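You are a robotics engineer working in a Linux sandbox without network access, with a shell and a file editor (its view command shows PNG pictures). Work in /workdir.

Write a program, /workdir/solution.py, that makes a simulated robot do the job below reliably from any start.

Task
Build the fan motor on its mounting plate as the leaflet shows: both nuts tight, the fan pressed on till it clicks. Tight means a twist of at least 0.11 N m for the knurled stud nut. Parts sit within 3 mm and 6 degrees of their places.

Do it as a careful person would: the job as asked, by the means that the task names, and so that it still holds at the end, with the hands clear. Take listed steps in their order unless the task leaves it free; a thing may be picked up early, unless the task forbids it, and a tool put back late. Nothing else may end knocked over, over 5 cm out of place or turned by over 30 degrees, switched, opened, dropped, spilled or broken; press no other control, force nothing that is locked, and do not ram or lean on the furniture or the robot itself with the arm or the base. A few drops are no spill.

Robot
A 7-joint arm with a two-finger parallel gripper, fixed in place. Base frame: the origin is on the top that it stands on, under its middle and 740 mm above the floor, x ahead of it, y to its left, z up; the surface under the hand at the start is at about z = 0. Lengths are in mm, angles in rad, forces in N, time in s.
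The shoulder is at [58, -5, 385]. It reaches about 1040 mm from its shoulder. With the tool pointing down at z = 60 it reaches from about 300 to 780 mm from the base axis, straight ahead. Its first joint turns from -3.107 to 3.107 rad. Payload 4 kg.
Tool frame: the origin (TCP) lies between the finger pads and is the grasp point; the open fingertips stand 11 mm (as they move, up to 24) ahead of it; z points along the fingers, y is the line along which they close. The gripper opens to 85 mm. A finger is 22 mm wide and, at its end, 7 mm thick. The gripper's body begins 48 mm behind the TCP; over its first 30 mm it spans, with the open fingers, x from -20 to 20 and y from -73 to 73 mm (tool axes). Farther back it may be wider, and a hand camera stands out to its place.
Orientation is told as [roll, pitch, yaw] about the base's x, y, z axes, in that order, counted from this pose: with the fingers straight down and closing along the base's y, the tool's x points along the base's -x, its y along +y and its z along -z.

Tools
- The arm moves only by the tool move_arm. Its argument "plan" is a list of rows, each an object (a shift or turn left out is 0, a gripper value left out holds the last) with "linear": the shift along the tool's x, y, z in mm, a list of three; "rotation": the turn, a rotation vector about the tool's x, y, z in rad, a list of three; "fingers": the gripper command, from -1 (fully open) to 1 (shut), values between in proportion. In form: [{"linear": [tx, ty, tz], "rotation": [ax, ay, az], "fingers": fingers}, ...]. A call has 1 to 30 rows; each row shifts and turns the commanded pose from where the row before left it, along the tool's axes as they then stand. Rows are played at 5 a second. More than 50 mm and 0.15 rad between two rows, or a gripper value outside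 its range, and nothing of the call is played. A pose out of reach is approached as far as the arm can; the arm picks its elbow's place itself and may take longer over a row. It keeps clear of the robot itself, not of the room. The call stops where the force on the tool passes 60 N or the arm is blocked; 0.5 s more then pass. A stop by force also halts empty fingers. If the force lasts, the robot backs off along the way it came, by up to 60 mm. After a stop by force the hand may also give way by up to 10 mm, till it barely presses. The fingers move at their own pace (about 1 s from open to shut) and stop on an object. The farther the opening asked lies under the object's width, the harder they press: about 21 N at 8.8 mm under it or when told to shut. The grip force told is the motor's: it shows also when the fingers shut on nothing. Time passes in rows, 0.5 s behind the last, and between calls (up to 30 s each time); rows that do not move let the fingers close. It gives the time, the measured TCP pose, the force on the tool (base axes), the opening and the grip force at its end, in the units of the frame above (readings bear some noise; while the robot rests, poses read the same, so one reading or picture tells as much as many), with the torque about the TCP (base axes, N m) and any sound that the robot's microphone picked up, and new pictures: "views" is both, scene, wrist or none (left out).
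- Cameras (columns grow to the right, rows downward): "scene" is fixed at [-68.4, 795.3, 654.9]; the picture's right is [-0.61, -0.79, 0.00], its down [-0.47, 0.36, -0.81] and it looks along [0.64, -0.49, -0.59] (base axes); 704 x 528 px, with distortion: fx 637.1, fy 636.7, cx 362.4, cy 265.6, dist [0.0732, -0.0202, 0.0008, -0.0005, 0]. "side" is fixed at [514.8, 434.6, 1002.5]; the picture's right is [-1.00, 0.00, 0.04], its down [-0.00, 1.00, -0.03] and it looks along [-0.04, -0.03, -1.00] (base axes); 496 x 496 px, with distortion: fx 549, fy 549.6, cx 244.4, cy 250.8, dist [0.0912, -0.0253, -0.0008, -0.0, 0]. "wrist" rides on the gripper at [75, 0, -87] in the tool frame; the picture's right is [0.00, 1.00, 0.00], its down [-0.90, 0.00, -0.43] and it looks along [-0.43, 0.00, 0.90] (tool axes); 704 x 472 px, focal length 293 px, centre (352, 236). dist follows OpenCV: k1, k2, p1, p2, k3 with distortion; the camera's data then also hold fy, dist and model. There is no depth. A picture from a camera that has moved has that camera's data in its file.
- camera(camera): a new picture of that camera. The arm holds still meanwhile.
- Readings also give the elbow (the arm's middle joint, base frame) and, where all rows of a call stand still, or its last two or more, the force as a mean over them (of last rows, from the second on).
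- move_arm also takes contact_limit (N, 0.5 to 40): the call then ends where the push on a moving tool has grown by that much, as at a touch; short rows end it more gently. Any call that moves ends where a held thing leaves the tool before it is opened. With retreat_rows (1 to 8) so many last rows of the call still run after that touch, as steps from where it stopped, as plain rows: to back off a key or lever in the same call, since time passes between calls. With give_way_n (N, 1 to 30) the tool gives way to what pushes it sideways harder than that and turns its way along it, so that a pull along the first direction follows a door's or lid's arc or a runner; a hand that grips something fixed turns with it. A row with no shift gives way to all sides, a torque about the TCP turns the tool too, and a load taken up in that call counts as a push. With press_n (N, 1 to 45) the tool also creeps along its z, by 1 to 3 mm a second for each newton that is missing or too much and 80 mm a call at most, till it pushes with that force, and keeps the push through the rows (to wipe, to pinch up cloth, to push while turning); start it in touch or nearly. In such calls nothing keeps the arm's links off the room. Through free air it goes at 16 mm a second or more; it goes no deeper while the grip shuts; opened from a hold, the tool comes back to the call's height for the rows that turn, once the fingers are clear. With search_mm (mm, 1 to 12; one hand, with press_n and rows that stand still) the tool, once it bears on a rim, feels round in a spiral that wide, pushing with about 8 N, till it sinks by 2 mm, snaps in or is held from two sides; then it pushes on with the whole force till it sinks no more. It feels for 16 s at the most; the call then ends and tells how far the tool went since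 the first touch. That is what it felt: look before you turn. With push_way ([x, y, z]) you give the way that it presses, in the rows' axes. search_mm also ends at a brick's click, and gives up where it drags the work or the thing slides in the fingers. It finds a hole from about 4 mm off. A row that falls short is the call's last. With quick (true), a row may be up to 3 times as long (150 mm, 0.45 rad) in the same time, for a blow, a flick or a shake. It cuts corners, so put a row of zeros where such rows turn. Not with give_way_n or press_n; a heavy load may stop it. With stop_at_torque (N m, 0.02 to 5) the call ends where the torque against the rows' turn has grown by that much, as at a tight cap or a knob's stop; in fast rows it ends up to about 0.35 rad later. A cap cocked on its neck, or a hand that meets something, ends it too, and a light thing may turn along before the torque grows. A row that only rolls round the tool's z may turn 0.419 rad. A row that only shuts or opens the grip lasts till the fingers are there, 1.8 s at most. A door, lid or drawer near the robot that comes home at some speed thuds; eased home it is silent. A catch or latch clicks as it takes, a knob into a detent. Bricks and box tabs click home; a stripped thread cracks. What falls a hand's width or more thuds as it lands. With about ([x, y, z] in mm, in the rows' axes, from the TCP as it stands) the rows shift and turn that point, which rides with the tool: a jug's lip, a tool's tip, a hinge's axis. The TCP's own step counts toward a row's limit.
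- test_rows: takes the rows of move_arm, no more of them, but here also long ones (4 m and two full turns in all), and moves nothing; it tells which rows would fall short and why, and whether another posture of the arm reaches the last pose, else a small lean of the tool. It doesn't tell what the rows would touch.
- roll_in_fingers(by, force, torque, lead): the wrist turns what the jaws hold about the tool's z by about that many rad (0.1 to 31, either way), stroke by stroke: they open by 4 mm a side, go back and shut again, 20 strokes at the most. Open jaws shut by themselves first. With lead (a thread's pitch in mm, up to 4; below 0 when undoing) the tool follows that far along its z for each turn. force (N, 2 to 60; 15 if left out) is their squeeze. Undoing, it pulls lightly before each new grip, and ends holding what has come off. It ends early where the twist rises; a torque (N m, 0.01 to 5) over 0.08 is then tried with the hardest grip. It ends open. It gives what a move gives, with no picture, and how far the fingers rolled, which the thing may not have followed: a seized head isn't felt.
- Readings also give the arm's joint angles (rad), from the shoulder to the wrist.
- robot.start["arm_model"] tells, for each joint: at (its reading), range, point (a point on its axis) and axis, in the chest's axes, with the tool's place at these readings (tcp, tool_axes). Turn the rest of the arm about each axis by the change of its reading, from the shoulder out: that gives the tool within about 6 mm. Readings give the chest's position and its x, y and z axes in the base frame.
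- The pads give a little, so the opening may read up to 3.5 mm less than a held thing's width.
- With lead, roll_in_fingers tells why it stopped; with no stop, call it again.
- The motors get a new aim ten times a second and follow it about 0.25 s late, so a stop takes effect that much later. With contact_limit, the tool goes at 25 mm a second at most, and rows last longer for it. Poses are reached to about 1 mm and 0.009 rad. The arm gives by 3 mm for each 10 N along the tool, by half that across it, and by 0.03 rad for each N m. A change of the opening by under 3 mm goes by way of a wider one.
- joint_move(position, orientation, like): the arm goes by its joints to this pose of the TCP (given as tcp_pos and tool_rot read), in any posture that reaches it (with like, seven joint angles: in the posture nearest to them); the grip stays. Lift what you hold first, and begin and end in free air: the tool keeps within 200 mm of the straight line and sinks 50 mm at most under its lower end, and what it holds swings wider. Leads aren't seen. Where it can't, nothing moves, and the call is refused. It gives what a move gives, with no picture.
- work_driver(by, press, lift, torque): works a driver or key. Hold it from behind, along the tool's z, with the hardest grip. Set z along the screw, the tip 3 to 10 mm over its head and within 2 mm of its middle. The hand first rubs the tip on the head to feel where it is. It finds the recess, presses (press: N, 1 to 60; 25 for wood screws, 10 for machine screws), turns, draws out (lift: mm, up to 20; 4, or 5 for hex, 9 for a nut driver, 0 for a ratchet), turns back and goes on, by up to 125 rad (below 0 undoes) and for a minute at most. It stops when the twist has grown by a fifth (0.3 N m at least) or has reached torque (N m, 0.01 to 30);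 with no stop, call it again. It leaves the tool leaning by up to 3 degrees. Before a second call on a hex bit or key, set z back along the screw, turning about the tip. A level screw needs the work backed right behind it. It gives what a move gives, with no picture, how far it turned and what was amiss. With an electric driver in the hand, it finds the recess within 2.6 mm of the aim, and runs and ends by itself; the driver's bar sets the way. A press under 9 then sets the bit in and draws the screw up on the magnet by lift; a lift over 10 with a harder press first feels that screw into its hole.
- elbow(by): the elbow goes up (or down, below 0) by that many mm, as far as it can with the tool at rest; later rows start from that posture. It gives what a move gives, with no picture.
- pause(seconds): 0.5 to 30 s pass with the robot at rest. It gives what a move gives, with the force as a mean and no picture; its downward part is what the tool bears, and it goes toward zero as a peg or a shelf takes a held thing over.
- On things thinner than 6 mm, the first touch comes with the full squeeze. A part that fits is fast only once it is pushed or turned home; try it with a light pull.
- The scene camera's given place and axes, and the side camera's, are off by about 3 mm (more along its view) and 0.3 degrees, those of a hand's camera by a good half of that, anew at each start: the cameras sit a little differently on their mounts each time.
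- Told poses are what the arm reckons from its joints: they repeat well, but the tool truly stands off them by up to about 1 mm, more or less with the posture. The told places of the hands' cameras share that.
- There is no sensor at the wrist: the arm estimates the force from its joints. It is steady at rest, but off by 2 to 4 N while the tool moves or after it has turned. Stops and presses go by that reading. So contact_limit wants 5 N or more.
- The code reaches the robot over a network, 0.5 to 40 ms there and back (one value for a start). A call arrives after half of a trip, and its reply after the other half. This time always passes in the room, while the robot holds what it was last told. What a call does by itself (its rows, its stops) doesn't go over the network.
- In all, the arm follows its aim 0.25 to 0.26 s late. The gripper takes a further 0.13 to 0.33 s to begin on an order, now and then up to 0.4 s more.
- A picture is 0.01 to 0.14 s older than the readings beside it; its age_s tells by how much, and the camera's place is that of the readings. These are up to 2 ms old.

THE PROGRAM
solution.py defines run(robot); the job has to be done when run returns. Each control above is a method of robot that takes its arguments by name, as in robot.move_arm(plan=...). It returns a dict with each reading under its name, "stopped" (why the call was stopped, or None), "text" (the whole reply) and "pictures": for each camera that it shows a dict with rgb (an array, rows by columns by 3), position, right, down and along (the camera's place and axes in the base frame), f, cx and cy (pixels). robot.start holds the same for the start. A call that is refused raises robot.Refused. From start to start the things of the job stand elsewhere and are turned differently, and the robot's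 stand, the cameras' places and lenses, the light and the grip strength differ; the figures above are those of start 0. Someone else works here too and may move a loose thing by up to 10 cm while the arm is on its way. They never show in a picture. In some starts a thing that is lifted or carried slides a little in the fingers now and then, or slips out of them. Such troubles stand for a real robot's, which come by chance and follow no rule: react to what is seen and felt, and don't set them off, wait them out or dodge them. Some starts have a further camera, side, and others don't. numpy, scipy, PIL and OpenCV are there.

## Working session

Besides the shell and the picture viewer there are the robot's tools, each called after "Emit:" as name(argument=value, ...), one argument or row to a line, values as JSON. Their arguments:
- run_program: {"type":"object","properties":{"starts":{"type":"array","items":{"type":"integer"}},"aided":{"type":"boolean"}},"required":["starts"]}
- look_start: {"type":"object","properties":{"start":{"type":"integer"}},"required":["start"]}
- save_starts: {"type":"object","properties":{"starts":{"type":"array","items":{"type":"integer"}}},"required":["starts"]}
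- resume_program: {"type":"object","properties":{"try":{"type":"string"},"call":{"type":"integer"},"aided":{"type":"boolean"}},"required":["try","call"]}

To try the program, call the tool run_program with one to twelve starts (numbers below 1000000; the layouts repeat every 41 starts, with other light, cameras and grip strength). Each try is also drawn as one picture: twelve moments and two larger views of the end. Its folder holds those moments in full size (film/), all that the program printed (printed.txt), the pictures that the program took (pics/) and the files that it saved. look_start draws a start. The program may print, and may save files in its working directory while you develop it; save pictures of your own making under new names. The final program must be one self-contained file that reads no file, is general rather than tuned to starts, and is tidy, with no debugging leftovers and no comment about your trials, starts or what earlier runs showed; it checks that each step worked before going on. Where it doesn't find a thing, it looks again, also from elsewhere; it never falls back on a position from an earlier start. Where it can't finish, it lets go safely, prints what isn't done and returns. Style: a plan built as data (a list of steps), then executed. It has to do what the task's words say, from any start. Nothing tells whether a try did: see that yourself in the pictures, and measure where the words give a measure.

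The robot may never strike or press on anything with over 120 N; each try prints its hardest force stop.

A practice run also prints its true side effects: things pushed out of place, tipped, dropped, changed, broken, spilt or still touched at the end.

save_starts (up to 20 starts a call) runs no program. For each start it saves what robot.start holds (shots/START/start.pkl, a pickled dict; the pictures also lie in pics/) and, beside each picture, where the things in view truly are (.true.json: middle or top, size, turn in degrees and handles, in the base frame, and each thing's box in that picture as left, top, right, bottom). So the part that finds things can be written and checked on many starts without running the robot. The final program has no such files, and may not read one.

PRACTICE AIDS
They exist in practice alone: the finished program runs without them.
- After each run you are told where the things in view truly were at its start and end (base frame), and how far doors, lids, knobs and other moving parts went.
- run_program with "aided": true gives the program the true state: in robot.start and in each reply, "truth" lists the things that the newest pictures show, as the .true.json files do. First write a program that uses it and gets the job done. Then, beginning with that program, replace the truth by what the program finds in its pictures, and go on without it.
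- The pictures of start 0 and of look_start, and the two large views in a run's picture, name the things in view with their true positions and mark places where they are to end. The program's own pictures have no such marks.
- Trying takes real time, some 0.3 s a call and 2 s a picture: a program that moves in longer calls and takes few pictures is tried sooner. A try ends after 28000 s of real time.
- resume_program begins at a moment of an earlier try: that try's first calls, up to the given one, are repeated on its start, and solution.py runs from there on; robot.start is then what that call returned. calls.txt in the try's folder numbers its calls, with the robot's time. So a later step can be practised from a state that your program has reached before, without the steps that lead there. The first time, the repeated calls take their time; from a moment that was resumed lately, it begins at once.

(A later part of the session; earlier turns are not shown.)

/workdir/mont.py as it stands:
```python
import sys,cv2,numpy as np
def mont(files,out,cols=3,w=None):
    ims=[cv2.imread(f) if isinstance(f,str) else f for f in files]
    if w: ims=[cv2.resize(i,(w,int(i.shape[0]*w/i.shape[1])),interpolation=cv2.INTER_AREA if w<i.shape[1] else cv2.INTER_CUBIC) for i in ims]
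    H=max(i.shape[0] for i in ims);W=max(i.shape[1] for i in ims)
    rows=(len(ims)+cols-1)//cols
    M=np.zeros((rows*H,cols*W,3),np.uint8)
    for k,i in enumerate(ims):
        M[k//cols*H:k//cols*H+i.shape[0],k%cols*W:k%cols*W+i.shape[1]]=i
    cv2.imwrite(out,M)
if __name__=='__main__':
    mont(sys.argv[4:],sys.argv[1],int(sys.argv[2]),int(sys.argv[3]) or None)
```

View /workdir/v/a.png

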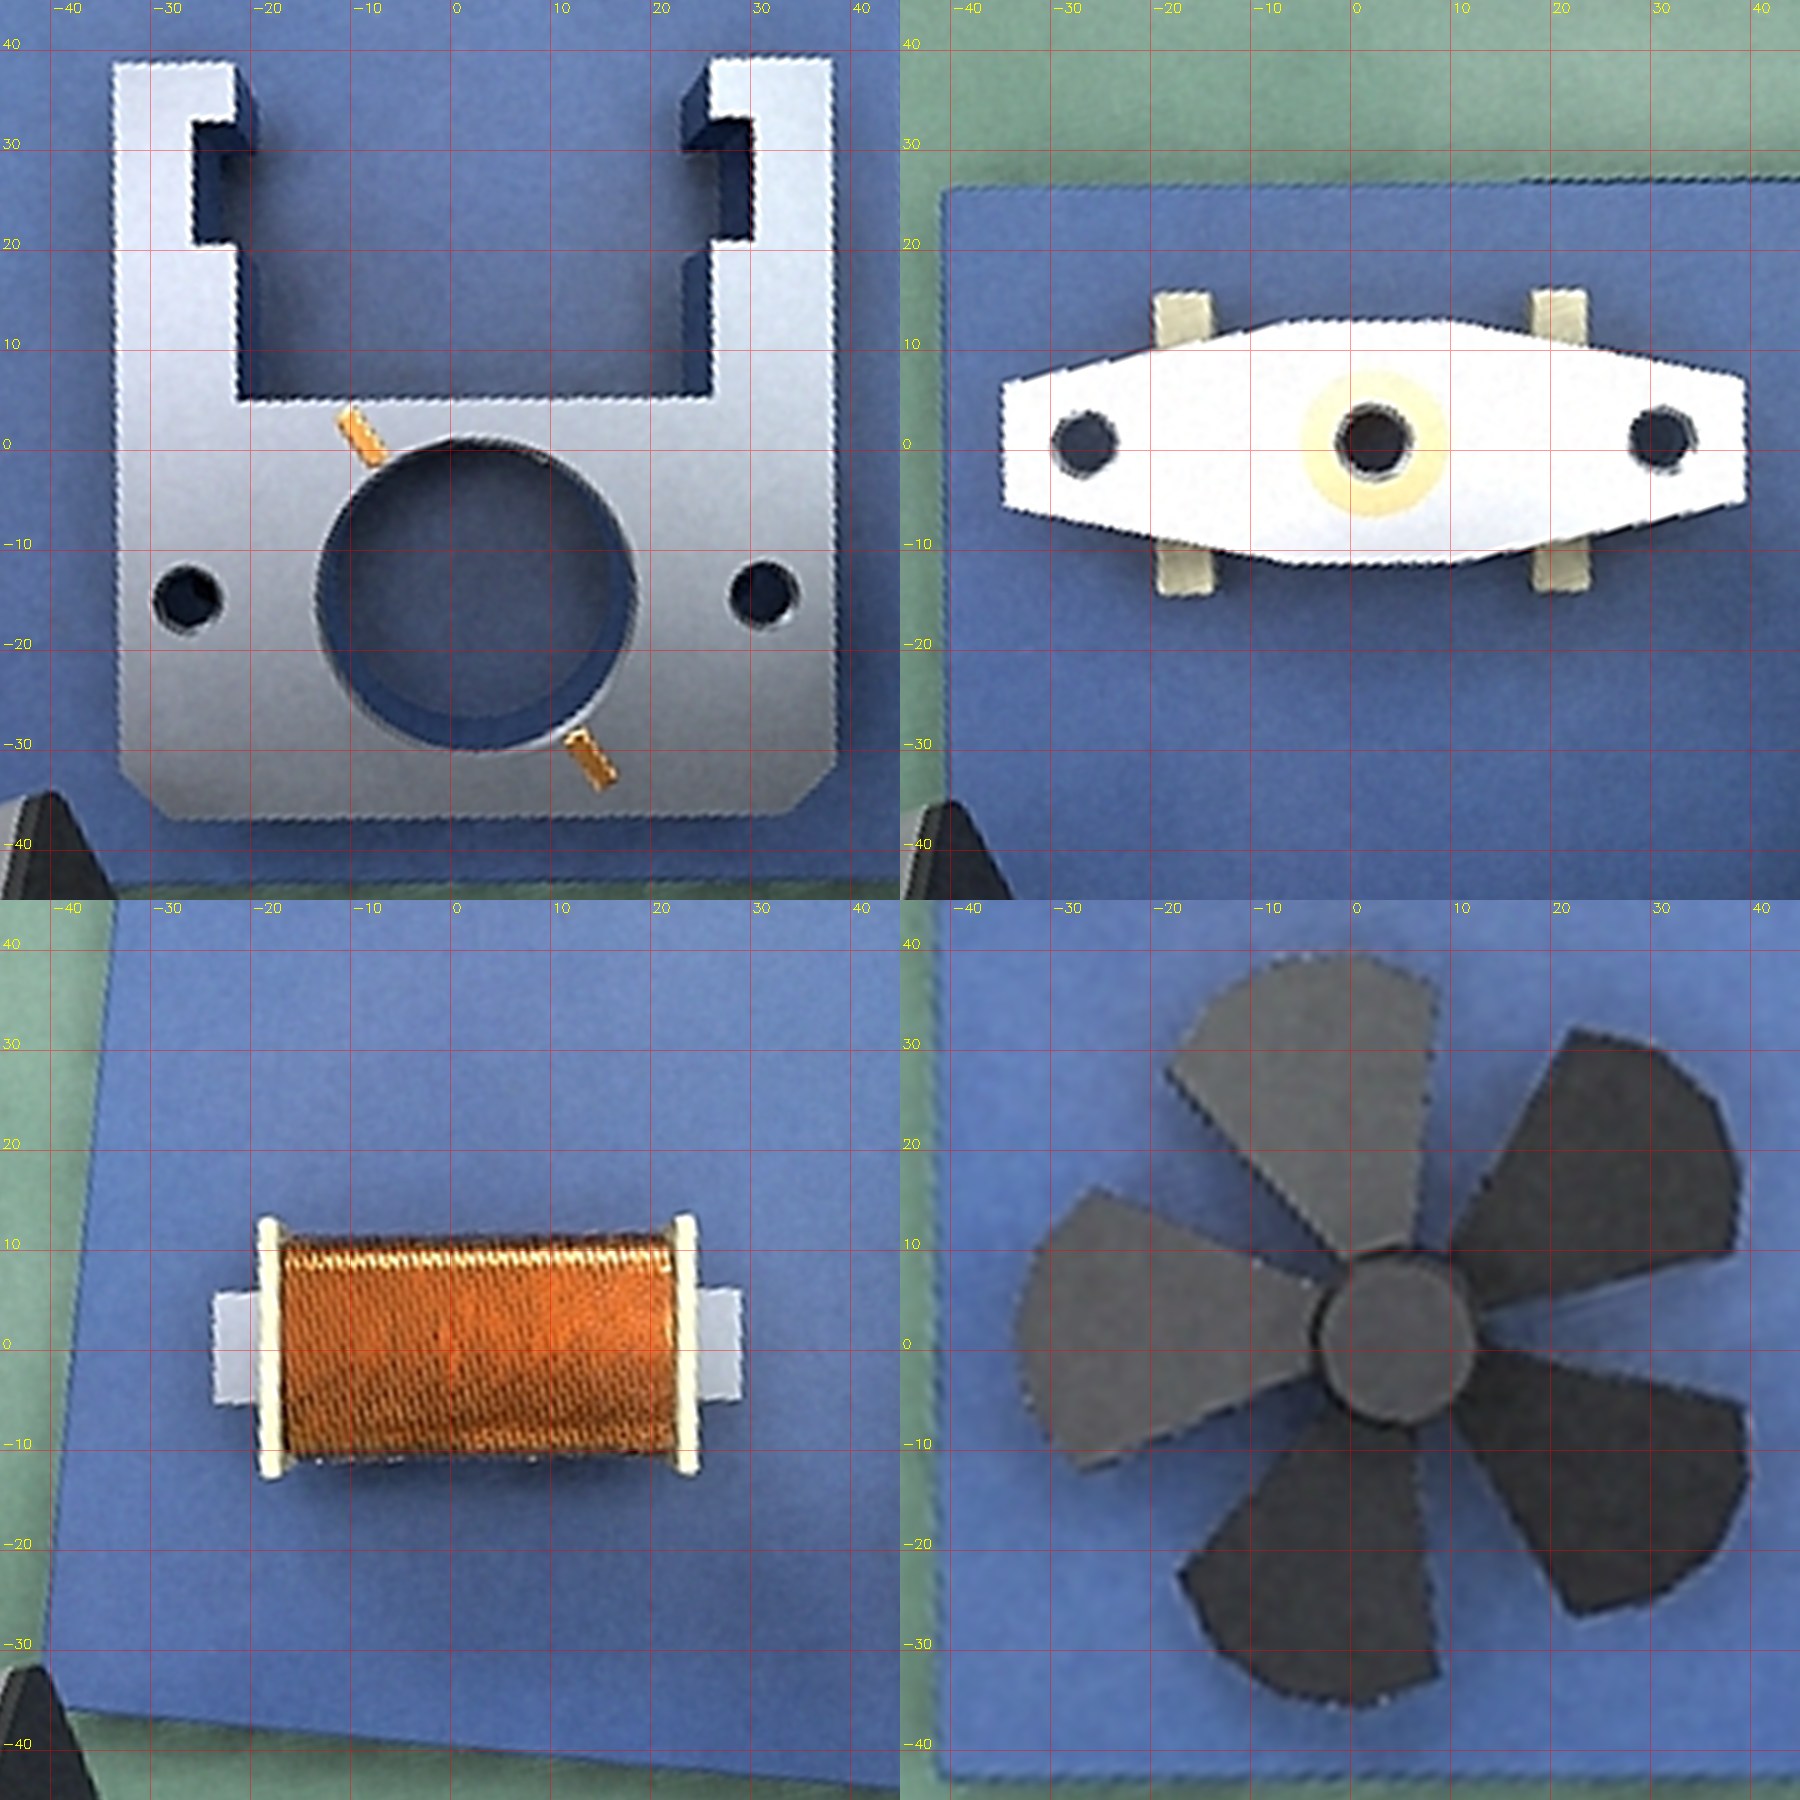

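View /workdir/v/b.png

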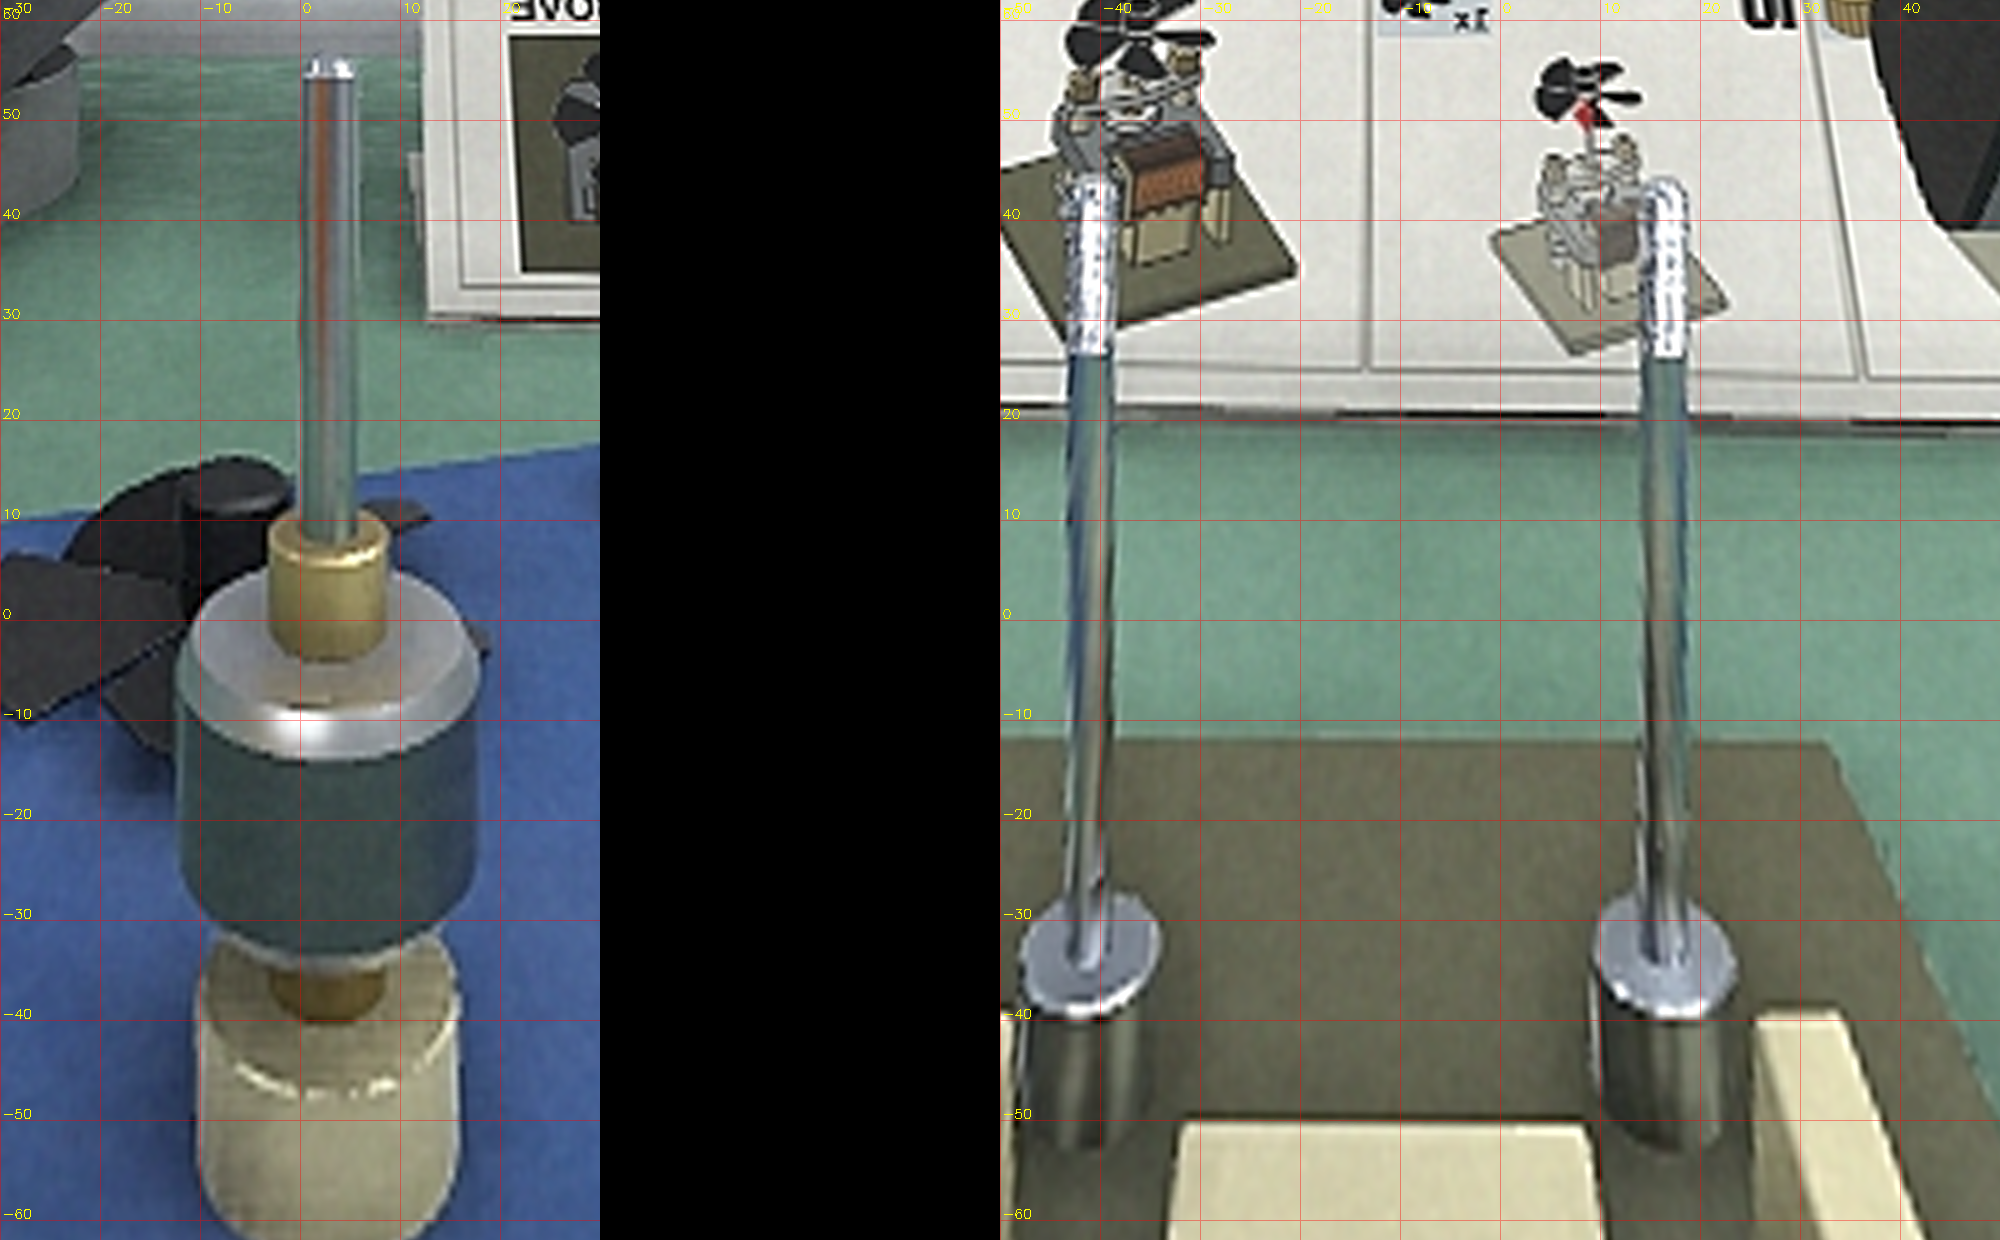

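```bash
cd /workdir
cat > base1.py <<'E'
import numpy as np, pickle, time
from scipy.spatial.transform import Rotation as Rot
R0=np.diag([-1.,1.,-1.])
def rot_of(rpy): return Rot.from_euler('xyz',rpy).as_matrix()@R0
def Rz(a): return Rot.from_euler('z',a).as_matrix()
def down(yaw,tilt=0.): return Rz(yaw)@R0@Rot.from_euler('y',tilt).as_matrix()
def tip(w): return np.sqrt(57.5**2-(w/2-5.5)**2)-33
def fing(w): return float(np.clip(1-2*w/85,-1,1))
CAM=np.array([75.,0,-87]); ALONG=np.array([-0.43,0,0.903])
SKIP=('clock','tcp_pos','tool_rot','ft_force','torque','grip_width','finger_force','joint','elbow','chest')
class Arm:
    def __init__(s,robot):
        s.r=robot; s.last=robot.start; s.log=[]; s.sync()
    def sync(s): s.ap=s.p; s.aR=s.R
    @property
    def p(s): return np.array(s.last['tcp_pos'],float)
    @property
    def R(s): return rot_of(s.last['tool_rot'])
    def show(s,tag):
        l=s.last
        extra=[x for x in l['text'].split('\n') if not x.startswith(SKIP)]
        print(f"{l['clock']:6.1f} {tag:10s}",l['tcp_pos'],'e',np.round(s.p-s.ap,1),np.round(Rot.from_matrix(s.R@s.aR.T).as_rotvec()*1000).astype(int),'F',l['ft_force'],'T',l['torque'],'w',l['grip_width'],l['finger_force'],extra or '')
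    def go(s,p,R=None,step=40,turn=0.14,w=None,tag=None,**k):
        R=s.aR if R is None else R; p=np.array(p,float)
        rv=Rot.from_matrix(s.aR.T@R).as_rotvec()
        n=int(max(1,np.ceil(np.linalg.norm(p-s.ap)/step),np.ceil(np.linalg.norm(rv)/turn)))
        rows=[];Rc=s.aR
        for i in range(n):
            rows.append({'linear':(Rc.T@(p-s.ap)/n).tolist(),'rotation':(rv/n).tolist()})
            Rc=Rc@Rot.from_rotvec(rv/n).as_matrix()
        if w is not None: rows[0]['fingers']=fing(w)
        s.ap=p; s.aR=R
        for i in range(0,len(rows),30):
            s.last=s.r.move_arm(plan=rows[i:i+30],**k)
            if s.last['stopped']: break
        if tag or s.last['stopped']: s.show(tag or 'STOP')
        if s.last['stopped']: s.ap=np.array([p[0],p[1],s.p[2]])
        return s.last
    def z(s,z,**k): return s.go([s.ap[0],s.ap[1],z],**k)
    def grip(s,w,tag=None):
        s.last=s.r.move_arm(plan=[{'fingers':fing(w)}])
        if tag: s.show(tag)
    def snap(s,name,cam='wrist'):
        r=s.r.camera(camera=cam); pic=dict(r['pictures'][cam]); pic['name']=name; pic['tcp']=s.p; pic['R']=s.R; pic['truth']=r.get('truth'); pic['w']=s.last['grip_width']; pic['q']=s.last['joint angles']
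        s.log.append(pic); return pic
    def save(s,fn='log.pkl'): pickle.dump(s.log,open(fn,'wb'))
E
cat base1.py > solution.py; cat >> solution.py <<'E'
def run(robot):
    a=Arm(robot)
    try: job(a,robot)
    finally: a.save()
def job(a,robot):
    T=robot.start['truth']
    get=lambda n:[t for t in T if n in t['name'] and 'board' not in t['name']]
    M=np.array(get('plate')[0]['centre'][:2])+[0,-16]
    a.go([480,330,350],down(0)); a.go([440,270,340],down(-np.pi/2)); a.snap('survey')
    for y in (-np.pi,-np.pi/2,0):
        a.go([*(M+[0,16]+Rz(y)[:2,0]*20),135],down(y)); a.snap(f'plate{y:.1f}')
    # name, idx, width, foot, tipz, yaw, grasp offset y, place xy, seat z, entry z
    steps=[('bracket',1,24,15,13,0,0,(0,0),26,104),('spacer',2,13,8,12,0,0,(29,0),34,104),('spacer',0,13,8,12,0,0,(-29,0),34,104),
      ('frame',0,72,8,14,-np.pi/2,-6,(0,9.7),48,104),('coil',0,22,8,26,0,0,(0,41.6),41,59),('rotor',0,6,10,72,0,0,(0,0),20,42),
      ('spacer',3,13,8,12,0,0,(29,0),66,104),('spacer',1,13,8,12,0,0,(-29,0),66,104),('bracket',0,24,15,13,0,0,(0,0),80,126)]
    for k,(n,i,w,foot,tz,ty,gy,xy,seat,entry) in enumerate(steps):
        t=get(n)[i]; yaw=np.radians(t['yaw']%360-180) if n in('bracket','frame','coil') else 0
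        c=np.array(t['centre'][:2])+Rz(yaw)[:2,1]*gy; R=down(yaw+ty); gz=tz+tip(w); h=gz-foot
        print('==',k,n)
        top=t['foot_top_z'][1]
        a.go([*(c-R[:2,0]*60),185],R,w=85); a.z(max(top+45,140 if n=='spacer' else 0)); a.snap(f'{k}{n}_top')
        a.go([*c,a.ap[2]],w=min(85,w+14)); a.z(gz+15); a.z(gz,step=5,tag='at grasp',contact_limit=10); a.snap(f'{k}{n}_pre')
        a.grip(0,'shut'); a.snap(f'{k}{n}_shut')
        a.z(gz+20,step=5); a.z(140+h); a.go([*(M+xy),140+h],down(ty)); 
        a.z(max(entry,104)+h+8); a.z(entry+h+3,step=5,tag='hover',contact_limit=8); p=a.snap(f'{k}{n}_hover')
        print([(t['centre'],t['yaw'],t['tilt']) for t in p['truth'] if n in t['name'] and t['centre'][2]>50])
        a.z(entry+h-4,step=1,tag='enter')
        if a.p[2]-a.ap[2]>2:
            a.z(entry+h+0.5,step=2)
            a.last=robot.move_arm(plan=[{}]*3,press_n=8,search_mm=3); a.show('search'); a.ap=a.p
        a.z(seat+h+3,step=3,tag='slide',contact_limit=12)
        a.z(seat+h-2,step=1,tag='seat',contact_limit=12)
        a.z(seat+h)
        a.grip(min(85,w+5),'open'); a.z(170,step=20); p=a.snap(f'{k}{n}_done')
        print([(t['centre'],t['yaw'],t['tilt']) for t in p['truth'] if n in t['name'] and abs(t['centre'][0]-M[0])<60])
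E
```

```text
(no output)
```

Emit:
run_program(
  starts=[0],
  aided=true,
)

```text
start 0: the program ran to its end; ended at 238 s after 207 calls; force stops 0; side effects: none; picture: runs/006_start0/film.png
truly, at the start (base frame, mm): bearing bracket middle [712.0, 361.0, 19.0], turned 162.0 degrees; bearing bracket middle [613.0, 393.0, 19.0], turned 162.0 degrees; stud spacer middle [305.0, 256.0, 15.0], turned 164.0 degrees; stud spacer middle [265.0, 267.0, 15.0], turned 164.0 degrees; stud spacer middle [318.0, 301.0, 15.0], turned 164.0 degrees; stud spacer middle [278.0, 312.0, 15.0], turned 164.0 degrees; laminated motor frame middle [683.0, 276.0, 17.0], turned 162.0 degrees; field coil middle [587.0, 306.0, 24.0], turned 168.0 degrees; rotor middle [203.0, 398.0, 63.0], turned 164.0 degrees; knurled stud nut middle [325.0, 361.0, 14.0], turned 164.0 degrees; knurled stud nut middle [275.0, 376.0, 14.0], turned 164.0 degrees; fan middle [186.0, 312.0, 21.0], turned 164.0 degrees; motor leaflet middle [444.0, 63.0, 133.0], turned -178.0 degrees; motor mounting plate middle [440.0, 320.0, 52.0], turned 180.0 degrees; core board middle [646.0, 324.0, 8.0], turned 162.0 degrees
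truly, at the end (base frame, mm): bearing bracket middle [712.0, 361.0, 19.0], turned 162.0 degrees; bearing bracket middle [441.0, 304.0, 30.0], turned -180.0 degrees; stud spacer middle [411.0, 304.0, 41.0], turned 168.0 degrees; stud spacer middle [411.0, 304.0, 73.0], turned 162.0 degrees; stud spacer middle [469.0, 304.0, 41.0], turned 167.0 degrees; stud spacer middle [469.0, 304.0, 73.0], turned 166.0 degrees; laminated motor frame middle [440.0, 320.0, 57.0], turned -180.0 degrees; field coil middle [441.0, 346.0, 57.0], turned 180.0 degrees; rotor middle [441.0, 304.0, 73.0], turned 164.0 degrees; knurled stud nut middle [325.0, 361.0, 14.0], turned 164.0 degrees; knurled stud nut middle [275.0, 376.0, 14.0], turned 164.0 degrees; fan middle [186.0, 312.0, 21.0], turned 164.0 degrees; motor mounting plate middle [440.0, 320.0, 52.0], turned 180.0 degrees; rotor board middle [244.0, 331.0, 12.0], turned 164.0 degrees; motor leaflet middle [444.0, 63.0, 133.0], turned -178.0 degrees; core board middle [646.0, 324.0, 8.0], turned 162.0 degrees
184.9 seat       [469.0, 304.3, 92.0] e [ 0.   0.3 -0.5] [2 2 0] F [-0.8, -1.2, 2.3] T [0.02, 0.0, 0.11] w 12.9 20.7 
 186.7 open       [468.9, 304.3, 92.9] e [-0.1  0.3 -1.6] [2 2 0] F [0.0, -0.5, -0.6] T [0.0, 0.08, 0.08] w 18.1 0.0 ['mean force: [-0.13, -0.44, -0.55]']
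[([411.0, 304.0, 41.0], 168.0, 0), ([469.0, 304.0, 41.0], 167.0, 0), ([469.0, 304.0, 73.0], 166.0, 0)]
== 7 spacer
 195.5 at grasp   [265.7, 267.5, 35.7] e [ 0.7  0.5 -0.8] [3 3 2] F [0.8, -1.9, -0.4] T [0.27, 0.13, -0.14] w 27.4 0.2 
 196.8 shut       [265.7, 267.6, 35.5] e [ 0.7  0.6 -1. ] [3 2 4] F [0.9, -2.2, -0.2] T [0.26, 0.19, -0.16] w 12.9 21.0 ['mean force: [0.96, -2.15, -0.16]']
 202.8 hover      [411.0, 304.9, 133.9] e [ 0.   0.9 -1.6] [3 3 2] F [-0.3, 0.4, -0.4] T [0.0, -0.08, -0.1] w 12.9 20.7 
[([410.0, 305.0, 114.0], 164.0, 0), ([469.0, 304.0, 73.0], 166.0, 0)]
 204.7 enter      [411.3, 304.5, 129.2] e [0.3 0.5 0.7] [2 0 2] F [0.5, -1.6, 3.4] T [-0.13, -0.03, -0.17] w 12.9 20.4 
 207.4 slide      [411.1, 304.2, 96.6] e [ 0.1  0.2 -0.9] [2 0 2] F [2.2, -1.5, 0.8] T [-0.12, -0.05, 0.1] w 12.9 21.0 
 208.9 seat       [411.0, 304.0, 93.2] e [0.  0.  0.7] [2 0 2] F [2.6, -2.1, 2.6] T [0.01, 0.08, 0.03] w 12.9 20.4 
 210.8 open       [410.3, 304.8, 94.1] e [-0.7  0.8 -0.4] [2 0 2] F [0.9, -0.6, 0.1] T [0.14, 0.14, 0.01] w 18.1 0.1 ['mean force: [1.88, -0.9, -0.09]']
[([411.0, 304.0, 41.0], 168.0, 0), ([411.0, 304.0, 73.0], 162.0, 0), ([469.0, 304.0, 41.0], 167.0, 0), ([469.0, 304.0, 73.0], 166.0, 0)]
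== 8 bracket
 219.3 at grasp   [650.2, 352.5, 33.1] e [-61.8  -8.5  -4. ] [ 1 -8 52] F [0.4, -1.5, 0.8] T [0.21, 0.09, -0.01] w 38.5 0.1 
 220.7 shut       [650.1, 352.5, 33.0] e [-61.9  -8.5  -4.1] [ 1 -8 52] F [0.5, -1.5, 0.7] T [0.21, 0.1, 0.01] w 0.0 17.2 ['mean force: [0.42, -1.42, 0.76]']
 228.2 hover      [381.3, 280.2, 144.9] e [-58.7 -23.8  -6.2] [ 5 -5 52] F [0.7, -0.1, 0.2] T [0.08, 0.02, 0.12] w 0.0 16.5 
[]
 230.2 enter      [381.4, 280.2, 137.2] e [-58.6 -23.8  -6.9] [ 5 -5 52] F [0.3, -0.1, 0.3] T [0.14, 0.02, -0.06] w 0.0 17.0 
 233.5 slide      [381.7, 280.7, 98.8] e [-58.3 -23.3  -6.3] [ 5 -4 52] F [1.1, 0.0, 0.6] T [0.03, 0.21, -0.01] w 0.0 17.0 
 235.0 seat       [381.9, 280.5, 94.0] e [-58.1 -23.5  -6.1] [ 5 -5 52] F [0.1, -0.5, 0.0] T [0.02, 0.0, -0.07] w 0.0 17.4 
 237.0 open       [381.6, 280.4, 95.4] e [-58.4 -23.6  -6.7] [ 5 -5 52] F [0.1, -0.2, -0.3] T [-0.03, 0.06, -0.07] w 28.9 0.1 ['mean force: [-0.04, -0.29, -0.14]']
[([441.0, 304.0, 30.0], -180.0, 0)]
```

```bash
cd /workdir; grep -v "^\[" runs/006_start0/printed.txt | sed "s/\['mean force[^]]*\]'\]//" | grep -v -e 'at grasp' -e open | head -46 | cut -c1-260 | sed 's/T \[[^]]*\]//'; python3 - <<'E'
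from tools import *
L={p['name']:p for p in pickle.load(open('runs/006_start0/log.pkl','rb'))}
print([(n,L[n]['q'],L[n]['tcp']) for n in ('3frame_pre','8bracket_top','8bracket_pre')])
mont([L[n]['rgb'][60:400,182:522,::-1] for n in ['0bracket_hover','1spacer_hover','2spacer_hover','3frame_hover','4coil_hover','5rotor_hover']],'v/a.png',3,600)
E
```

```text
== 0 bracket
  21.6 shut       [612.1, 393.1, 37.3] e [-0.9  0.1  0.2] [0 0 0] F [1.2, -0.3, 0.3]  w 24.1 20.9 
  27.2 hover      [440.3, 304.2, 129.6] e [0.3 0.2 0.5] [0 4 4] F [-1.2, 0.2, -0.9]  w 24.1 21.2 
  29.3 enter      [439.8, 304.0, 122.4] e [-0.2  0.   0.3] [0 4 4] F [-1.0, -0.2, -1.1]  w 24.1 20.5 
  34.6 slide      [439.5, 304.0, 50.2] e [-0.5  0.  -0.9] [0 4 2] F [-0.5, -0.3, -0.4]  w 24.1 20.8 
  36.2 seat       [439.5, 304.0, 48.1] e [-0.5  0.   2. ] [0 0 2] F [-1.9, -2.3, 6.7]  w 24.1 21.0 
== 1 spacer
  46.7 shut       [317.4, 301.5, 35.9] e [-0.6  0.5 -0.6] [-2  0  1] F [0.3, 0.1, 1.2]  w 12.9 21.2 
  51.9 hover      [468.7, 304.5, 134.1] e [-0.3  0.5 -1.4] [-2  0  2] F [-0.7, -1.2, 0.0]  w 12.9 20.5 
  53.8 enter      [468.9, 304.6, 129.9] e [-0.1  0.6  1.4] [-2  0  2] F [-0.9, -2.0, 6.1]  w 12.9 20.1 
  58.5 slide      [468.6, 304.2, 64.0] e [-0.4  0.2 -1.5] [-2  0  2] F [-1.2, -1.5, 0.8]  w 12.9 20.2 
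  60.0 seat       [468.7, 304.4, 61.9] e [-0.3  0.4  1.4] [-2  0  0] F [-1.2, -0.2, 4.4]  w 12.9 20.7 
== 2 spacer
  71.2 shut       [304.7, 256.1, 35.2] e [-0.3  0.1 -1.3] [-3  3  0] F [-0.1, 0.8, 0.7]  w 12.9 20.8 
  76.3 hover      [410.9, 304.5, 133.5] e [-0.1  0.5 -2. ] [0 2 2] F [-0.1, -0.7, 0.3]  w 12.9 20.2 
  78.3 enter      [410.7, 304.2, 128.0] e [-0.3  0.2 -0.5] [0 2 2] F [0.0, -0.6, 0.6]  w 12.9 21.0 
  83.0 slide      [410.4, 304.3, 64.0] e [-0.6  0.3 -1.5] [0 2 2] F [-0.5, -0.3, -0.7]  w 12.9 20.7 
  84.5 seat       [410.6, 304.3, 61.4] e [-0.4  0.3  0.9] [0 2 2] F [-0.7, -0.7, 4.4]  w 12.9 20.9 
== 3 frame
  97.9 shut       [680.7, 271.1, 28.6] e [-0.4  0.8 -1.1] [-1 -2  3] F [0.4, -0.7, 1.7]  w 72.2 21.1 
 103.8 hover      [439.5, 314.0, 127.3] e [-0.5  0.3 -1.4] [0 2 0] F [0.1, -0.2, -4.5]  w 72.2 21.2 
 105.8 enter      [439.2, 314.1, 120.5] e [-0.8  0.4 -1.2] [2 0 0] F [0.1, 0.3, -3.6]  w 72.2 20.9 
 109.7 slide      [439.4, 314.2, 70.5] e [-0.6  0.5 -2.2] [2 2 0] F [0.4, -1.1, -4.8]  w 72.2 20.9 
 111.2 seat       [439.8, 314.1, 68.8] e [-0.2  0.4  1.1] [-2 -2  0] F [-1.2, -0.7, 2.3]  w 72.2 20.4 
== 4 coil
 122.9 shut       [586.0, 306.5, 48.6] e [-1.   0.5 -1.6] [-3  5  3] F [0.3, 0.2, 1.3]  w 25.9 20.7 
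 130.1 hover      [438.9, 346.2, 102.1] e [-1.1  0.6 -2.1] [ 4  2 -2] F [0.9, -0.6, -2.0]  w 25.9 20.3 
 132.0 enter      [439.2, 345.7, 95.0] e [-0.8  0.1 -2.2] [ 3  4 -2] F [-0.1, -0.8, -2.4]  w 25.9 21.1 
 133.3 slide      [439.8, 345.8, 84.4] e [-0.2  0.2 -1.8] [ 3  2 -2] F [0.0, 0.5, -1.9]  w 25.9 20.9 
 134.8 seat       [439.6, 346.1, 83.8] e [-0.4  0.5  2.6] [-2  2 -1] F [-1.9, -1.1, 6.7]  w 25.9 20.7 
== 5 rotor
 145.9 shut       [202.0, 398.0, 95.1] e [-1.   0.  -1.3] [3 2 0] F [1.0, 0.3, 0.0]  w 5.9 20.6 
 155.9 hover      [439.4, 304.8, 129.3] e [-0.6  0.8 -2.1] [ 0 -2  2] F [-0.4, 0.1, -2.6]  w 5.9 20.6 
 157.9 enter      [439.7, 304.7, 123.2] e [-0.3  0.7 -1.2] [-2 -2  2] F [-1.0, -0.4, -1.6]  w 5.9 20.1 
 159.4 slide      [439.8, 304.4, 107.0] e [-0.2  0.4 -2.4] [ 0 -2  2] F [-0.2, 0.2, -1.5]  w 5.9 20.2 
 160.9 seat       [439.6, 304.6, 104.9] e [-0.4  0.6  0.5] [ 0 -2  2] F [-1.3, -1.2, 4.7]  w 5.9 20.2 
== 6 spacer
 171.9 shut       [277.7, 312.5, 34.4] e [-0.3  0.5 -2.1] [ 0 -2  0] F [0.3, 0.9, -0.7]  w 12.9 21.0 
 178.8 hover      [468.7, 305.0, 133.6] e [-0.3  1.  -1.9] [2 2 2] F [0.3, -0.2, -0.8]  w 12.9 20.7 
 180.7 enter      [469.1, 304.5, 127.3] e [ 0.1  0.5 -1.2] [2 2 2] F [0.1, -0.7, -0.5]  w 12.9 21.3 
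 183.4 slide      [468.9, 304.4, 96.0] e [-0.1  0.4 -1.5] [2 2 2] F [0.5, -0.4, 0.7]  w 12.9 21.2 
 184.9 seat       [469.0, 304.3, 92.0] e [ 0.   0.3 -0.5] [2 2 0] F [-0.8, -1.2, 2.3]  w 12.9 20.7 
== 7 spacer
 196.8 shut       [265.7, 267.6, 35.5] e [ 0.7  0.6 -1. ] [3 2 4] F [0.9, -2.2, -0.2]  w 12.9 21.0 
 202.8 hover      [411.0, 304.9, 133.9] e [ 0.   0.9 -1.6] [3 3 2] F [-0.3, 0.4, -0.4]  w 12.9 20.7 
 204.7 enter      [411.3, 304.5, 129.2] e [0.3 0.5 0.7] [2 0 2] F [0.5, -1.6, 3.4]  w 12.9 20.4 
[('3frame_pre', [0.295, 1.332, -0.36, 0.789, 0.403, 1.072, 0.675], array([680.5, 271.1,  28.4])), ('8bracket_top', [0.41, 1.51, -0.684, 0.264, 0.693, 1.421, 2.302], array([707.9, 336.9,  64.5])), ('8bracket_pre', [0.356, 1.398, -0.653, 0.724, 0.71, 1.164, 2.072], array([650.2, 352.5,  33.1]))]
```

View /workdir/v/a.png

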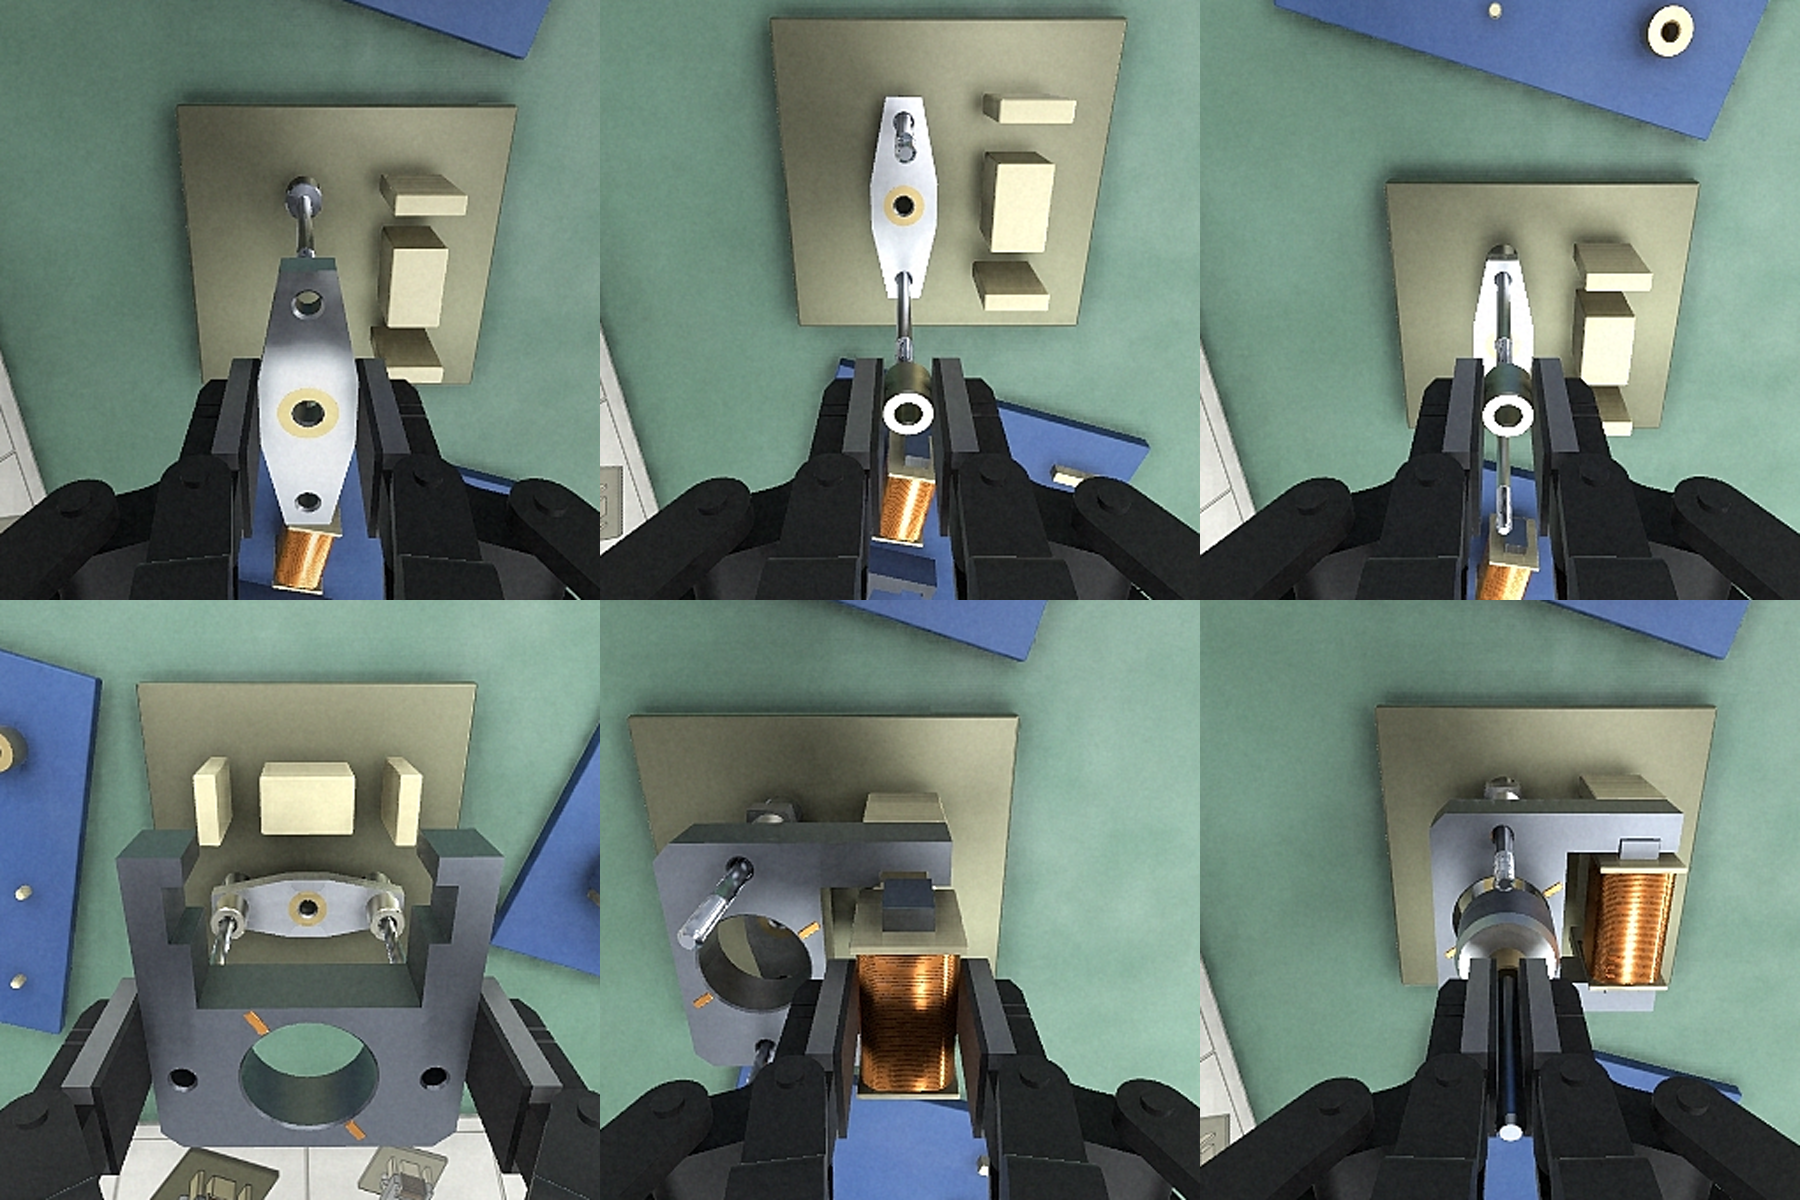

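```bash
cd /workdir; grep -n "21[0-3]\.[0-9] s" runs/006_start0/calls.txt; python3 - <<'E'
import pickle,json,glob,numpy as np
out=[]
for s in range(41):
    T={}
    for f in glob.glob(f'shots/{s}/pics/*.true.json'):
        for t in json.load(open(f))['things']: T[(t['name'],tuple(t['centre']))]=t
    r=lambda t:int(np.hypot(t['centre'][0]-60,t['centre'][1]))
    g=lambda n:sorted([t for (k,c),t in T.items() if k.endswith(n)],key=r)
    rel=lambda t:int((np.degrees(np.arctan2(t['centre'][1],t['centre'][0]-60))-(t['yaw']%360-180)))
    out.append(f"{s}: b{[r(t) for t in g('bracket')]}@{rel(g('bracket')[1])} f{r(g('frame')[0])}@{rel(g('frame')[0])} fan{r(g('fan')[0])}")
print('; '.join(out))
print([np.round(pickle.load(open(f'shots/{s}/start.pkl','rb'))['arm_model']['point'][0]).tolist() for s in range(0,60,9)])
print([pickle.load(open(f'shots/{s}/start.pkl','rb'))['pictures']['wrist']['f'] for s in range(0,60,4)])
E
cat base1.py > solution.py; cat >> solution.py <<'E'
def run(robot):
    a=Arm(robot)
    try: job(a,robot)
    finally: a.save()
def tr(p,n): print([(t['centre'],t['yaw'],t['tilt']) for t in p['truth'] if n in t['name'] and t['centre'][2]>50])
def job(a,robot):
    M=np.array([440,304.])
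    Ry=lambda t:Rot.from_euler('y',t).as_matrix()
    G=Ry(-0.2)@down(0); off=np.array([0,0,4])-G[:,2]*(24.1-4.5)
    Y=Rz(np.radians(-18)); c=np.array([712,361,15.])
    p=c+Y@off
    a.go([p[0],p[1],170],Y@G,w=38); a.z(p[2]+15); a.z(p[2],step=5,tag='at',contact_limit=10); a.snap('b_pre'); a.grip(0,'shut'); a.snap('b_shut')
    a.z(p[2]+20,step=5); a.z(170); a.go([*(M+off[:2]),170],G); a.z(126+3+off[2],step=5,tag='hover'); tr(a.snap('b_hover'),'bracket')
    a.z(126-4+off[2],step=1,tag='enter'); a.z(106+off[2],step=3,tag='slide',contact_limit=10); a.z(100+off[2],step=1,tag='enter2',contact_limit=12)
    a.z(83+off[2],step=3,tag='slide',contact_limit=10);a.z(78+off[2],step=1,tag='seat',contact_limit=12); a.z(80+off[2]); a.grip(30); a.z(180); tr(a.snap('b_done'),'bracket')
    h=10.5+24.4-8
    a.go([325,361,180],down(0),w=30); a.z(55); a.z(8+h,step=5,tag='at',contact_limit=10); a.snap('n_pre'); a.grip(0,'shut'); a.snap('n_shut')
    a.z(55,step=5); a.z(170); a.go([*(M+[-29,0]),170]); a.z(104+h+8); a.z(104+h+3,step=5,tag='hover'); tr(a.snap('n_hover'),'nut')
    for z in (103,101,99,97): 
        a.z(z+h,step=1,tag=f'z{z}',contact_limit=10)
    tr(a.snap('n_on'),'nut')
    for i in range(2):
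        a.last=robot.roll_in_fingers(by=6.28,lead=0.8); a.show('roll'); tr(a.snap('n_roll'),'nut')
E
```

```text
183:183 210.8 s move_arm
184:184 212.1 s move_arm
185:185 212.1 s camera
0: b[678, 745]@46 f681@41 fan336; 1: b[671, 752]@36 f700@31 fan328; 2: b[664, 755]@26 f717@20 fan302; 3: b[658, 757]@16 f733@10 fan281; 4: b[673, 768]@22 f737@16 fan309; 5: b[619, 711]@25 f676@19 fan319; 6: b[647, 736]@27 f696@21 fan307; 7: b[679, 752]@42 f693@37 fan319; 8: b[654, 749]@19 f721@13 fan324; 9: b[624, 720]@21 f690@14 fan292; 10: b[659, 752]@23 f719@16 fan294; 11: b[733, 803]@45 f741@40 fan339; 12: b[676, 767]@28 f728@21 fan303; 13: b[705, 786]@36 f734@31 fan306; 14: b[635, 726]@26 f688@20 fan336; 15: b[652, 737]@32 f691@26 fan322; 16: b[652, 747]@21 f717@15 fan313; 17: b[715, 785]@45 f722@40 fan307; 18: b[637, 722]@32 f675@26 fan314; 19: b[640, 740]@14 f722@7 fan315; 20: b[671, 752]@36 f701@30 fan303; 21: b[659, 748]@28 f706@22 fan316; 22: b[731, 795]@48 f728@44 fan330; 23: b[651, 733]@34 f685@28 fan336; 24: b[652, 741]@29 f699@23 fan309; 25: b[665, 753]@30 f709@24 fan332; 26: b[682, 769]@32 f723@26 fan318; 27: b[689, 767]@38 f712@32 fan309; 28: b[681, 766]@32 f719@26 fan313; 29: b[716, 757]@63 f677@60 fan302; 30: b[695, 776]@37 f724@31 fan326; 31: b[656, 735]@36 f683@30 fan315; 32: b[663, 748]@32 f702@26 fan312; 33: b[647, 728]@35 f677@29 fan323; 34: b[649, 728]@37 f674@31 fan329; 35: b[670, 764]@23 f733@16 fan349; 36: b[662, 752]@27 f712@21 fan332; 37: b[657, 745]@29 f702@23 fan306; 38: b[652, 750]@16 f728@9 fan311; 39: b[704, 780]@40 f723@34 fan312; 40: b[715, 781]@48 f714@43 fan322
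[[60.0, 0.0, -128.0], [60.0, 0.0, -128.0], [60.0, 0.0, -128.0], [60.0, 0.0, -128.0], [60.0, 0.0, -128.0], [60.0, 0.0, -128.0], [60.0, 0.0, -128.0]]
[292.8, 292.8, 292.8, 292.8, 292.8, 292.8, 292.8, 292.8, 292.8, 292.8, 292.8, 292.8, 292.8, 292.8, 292.8]
```

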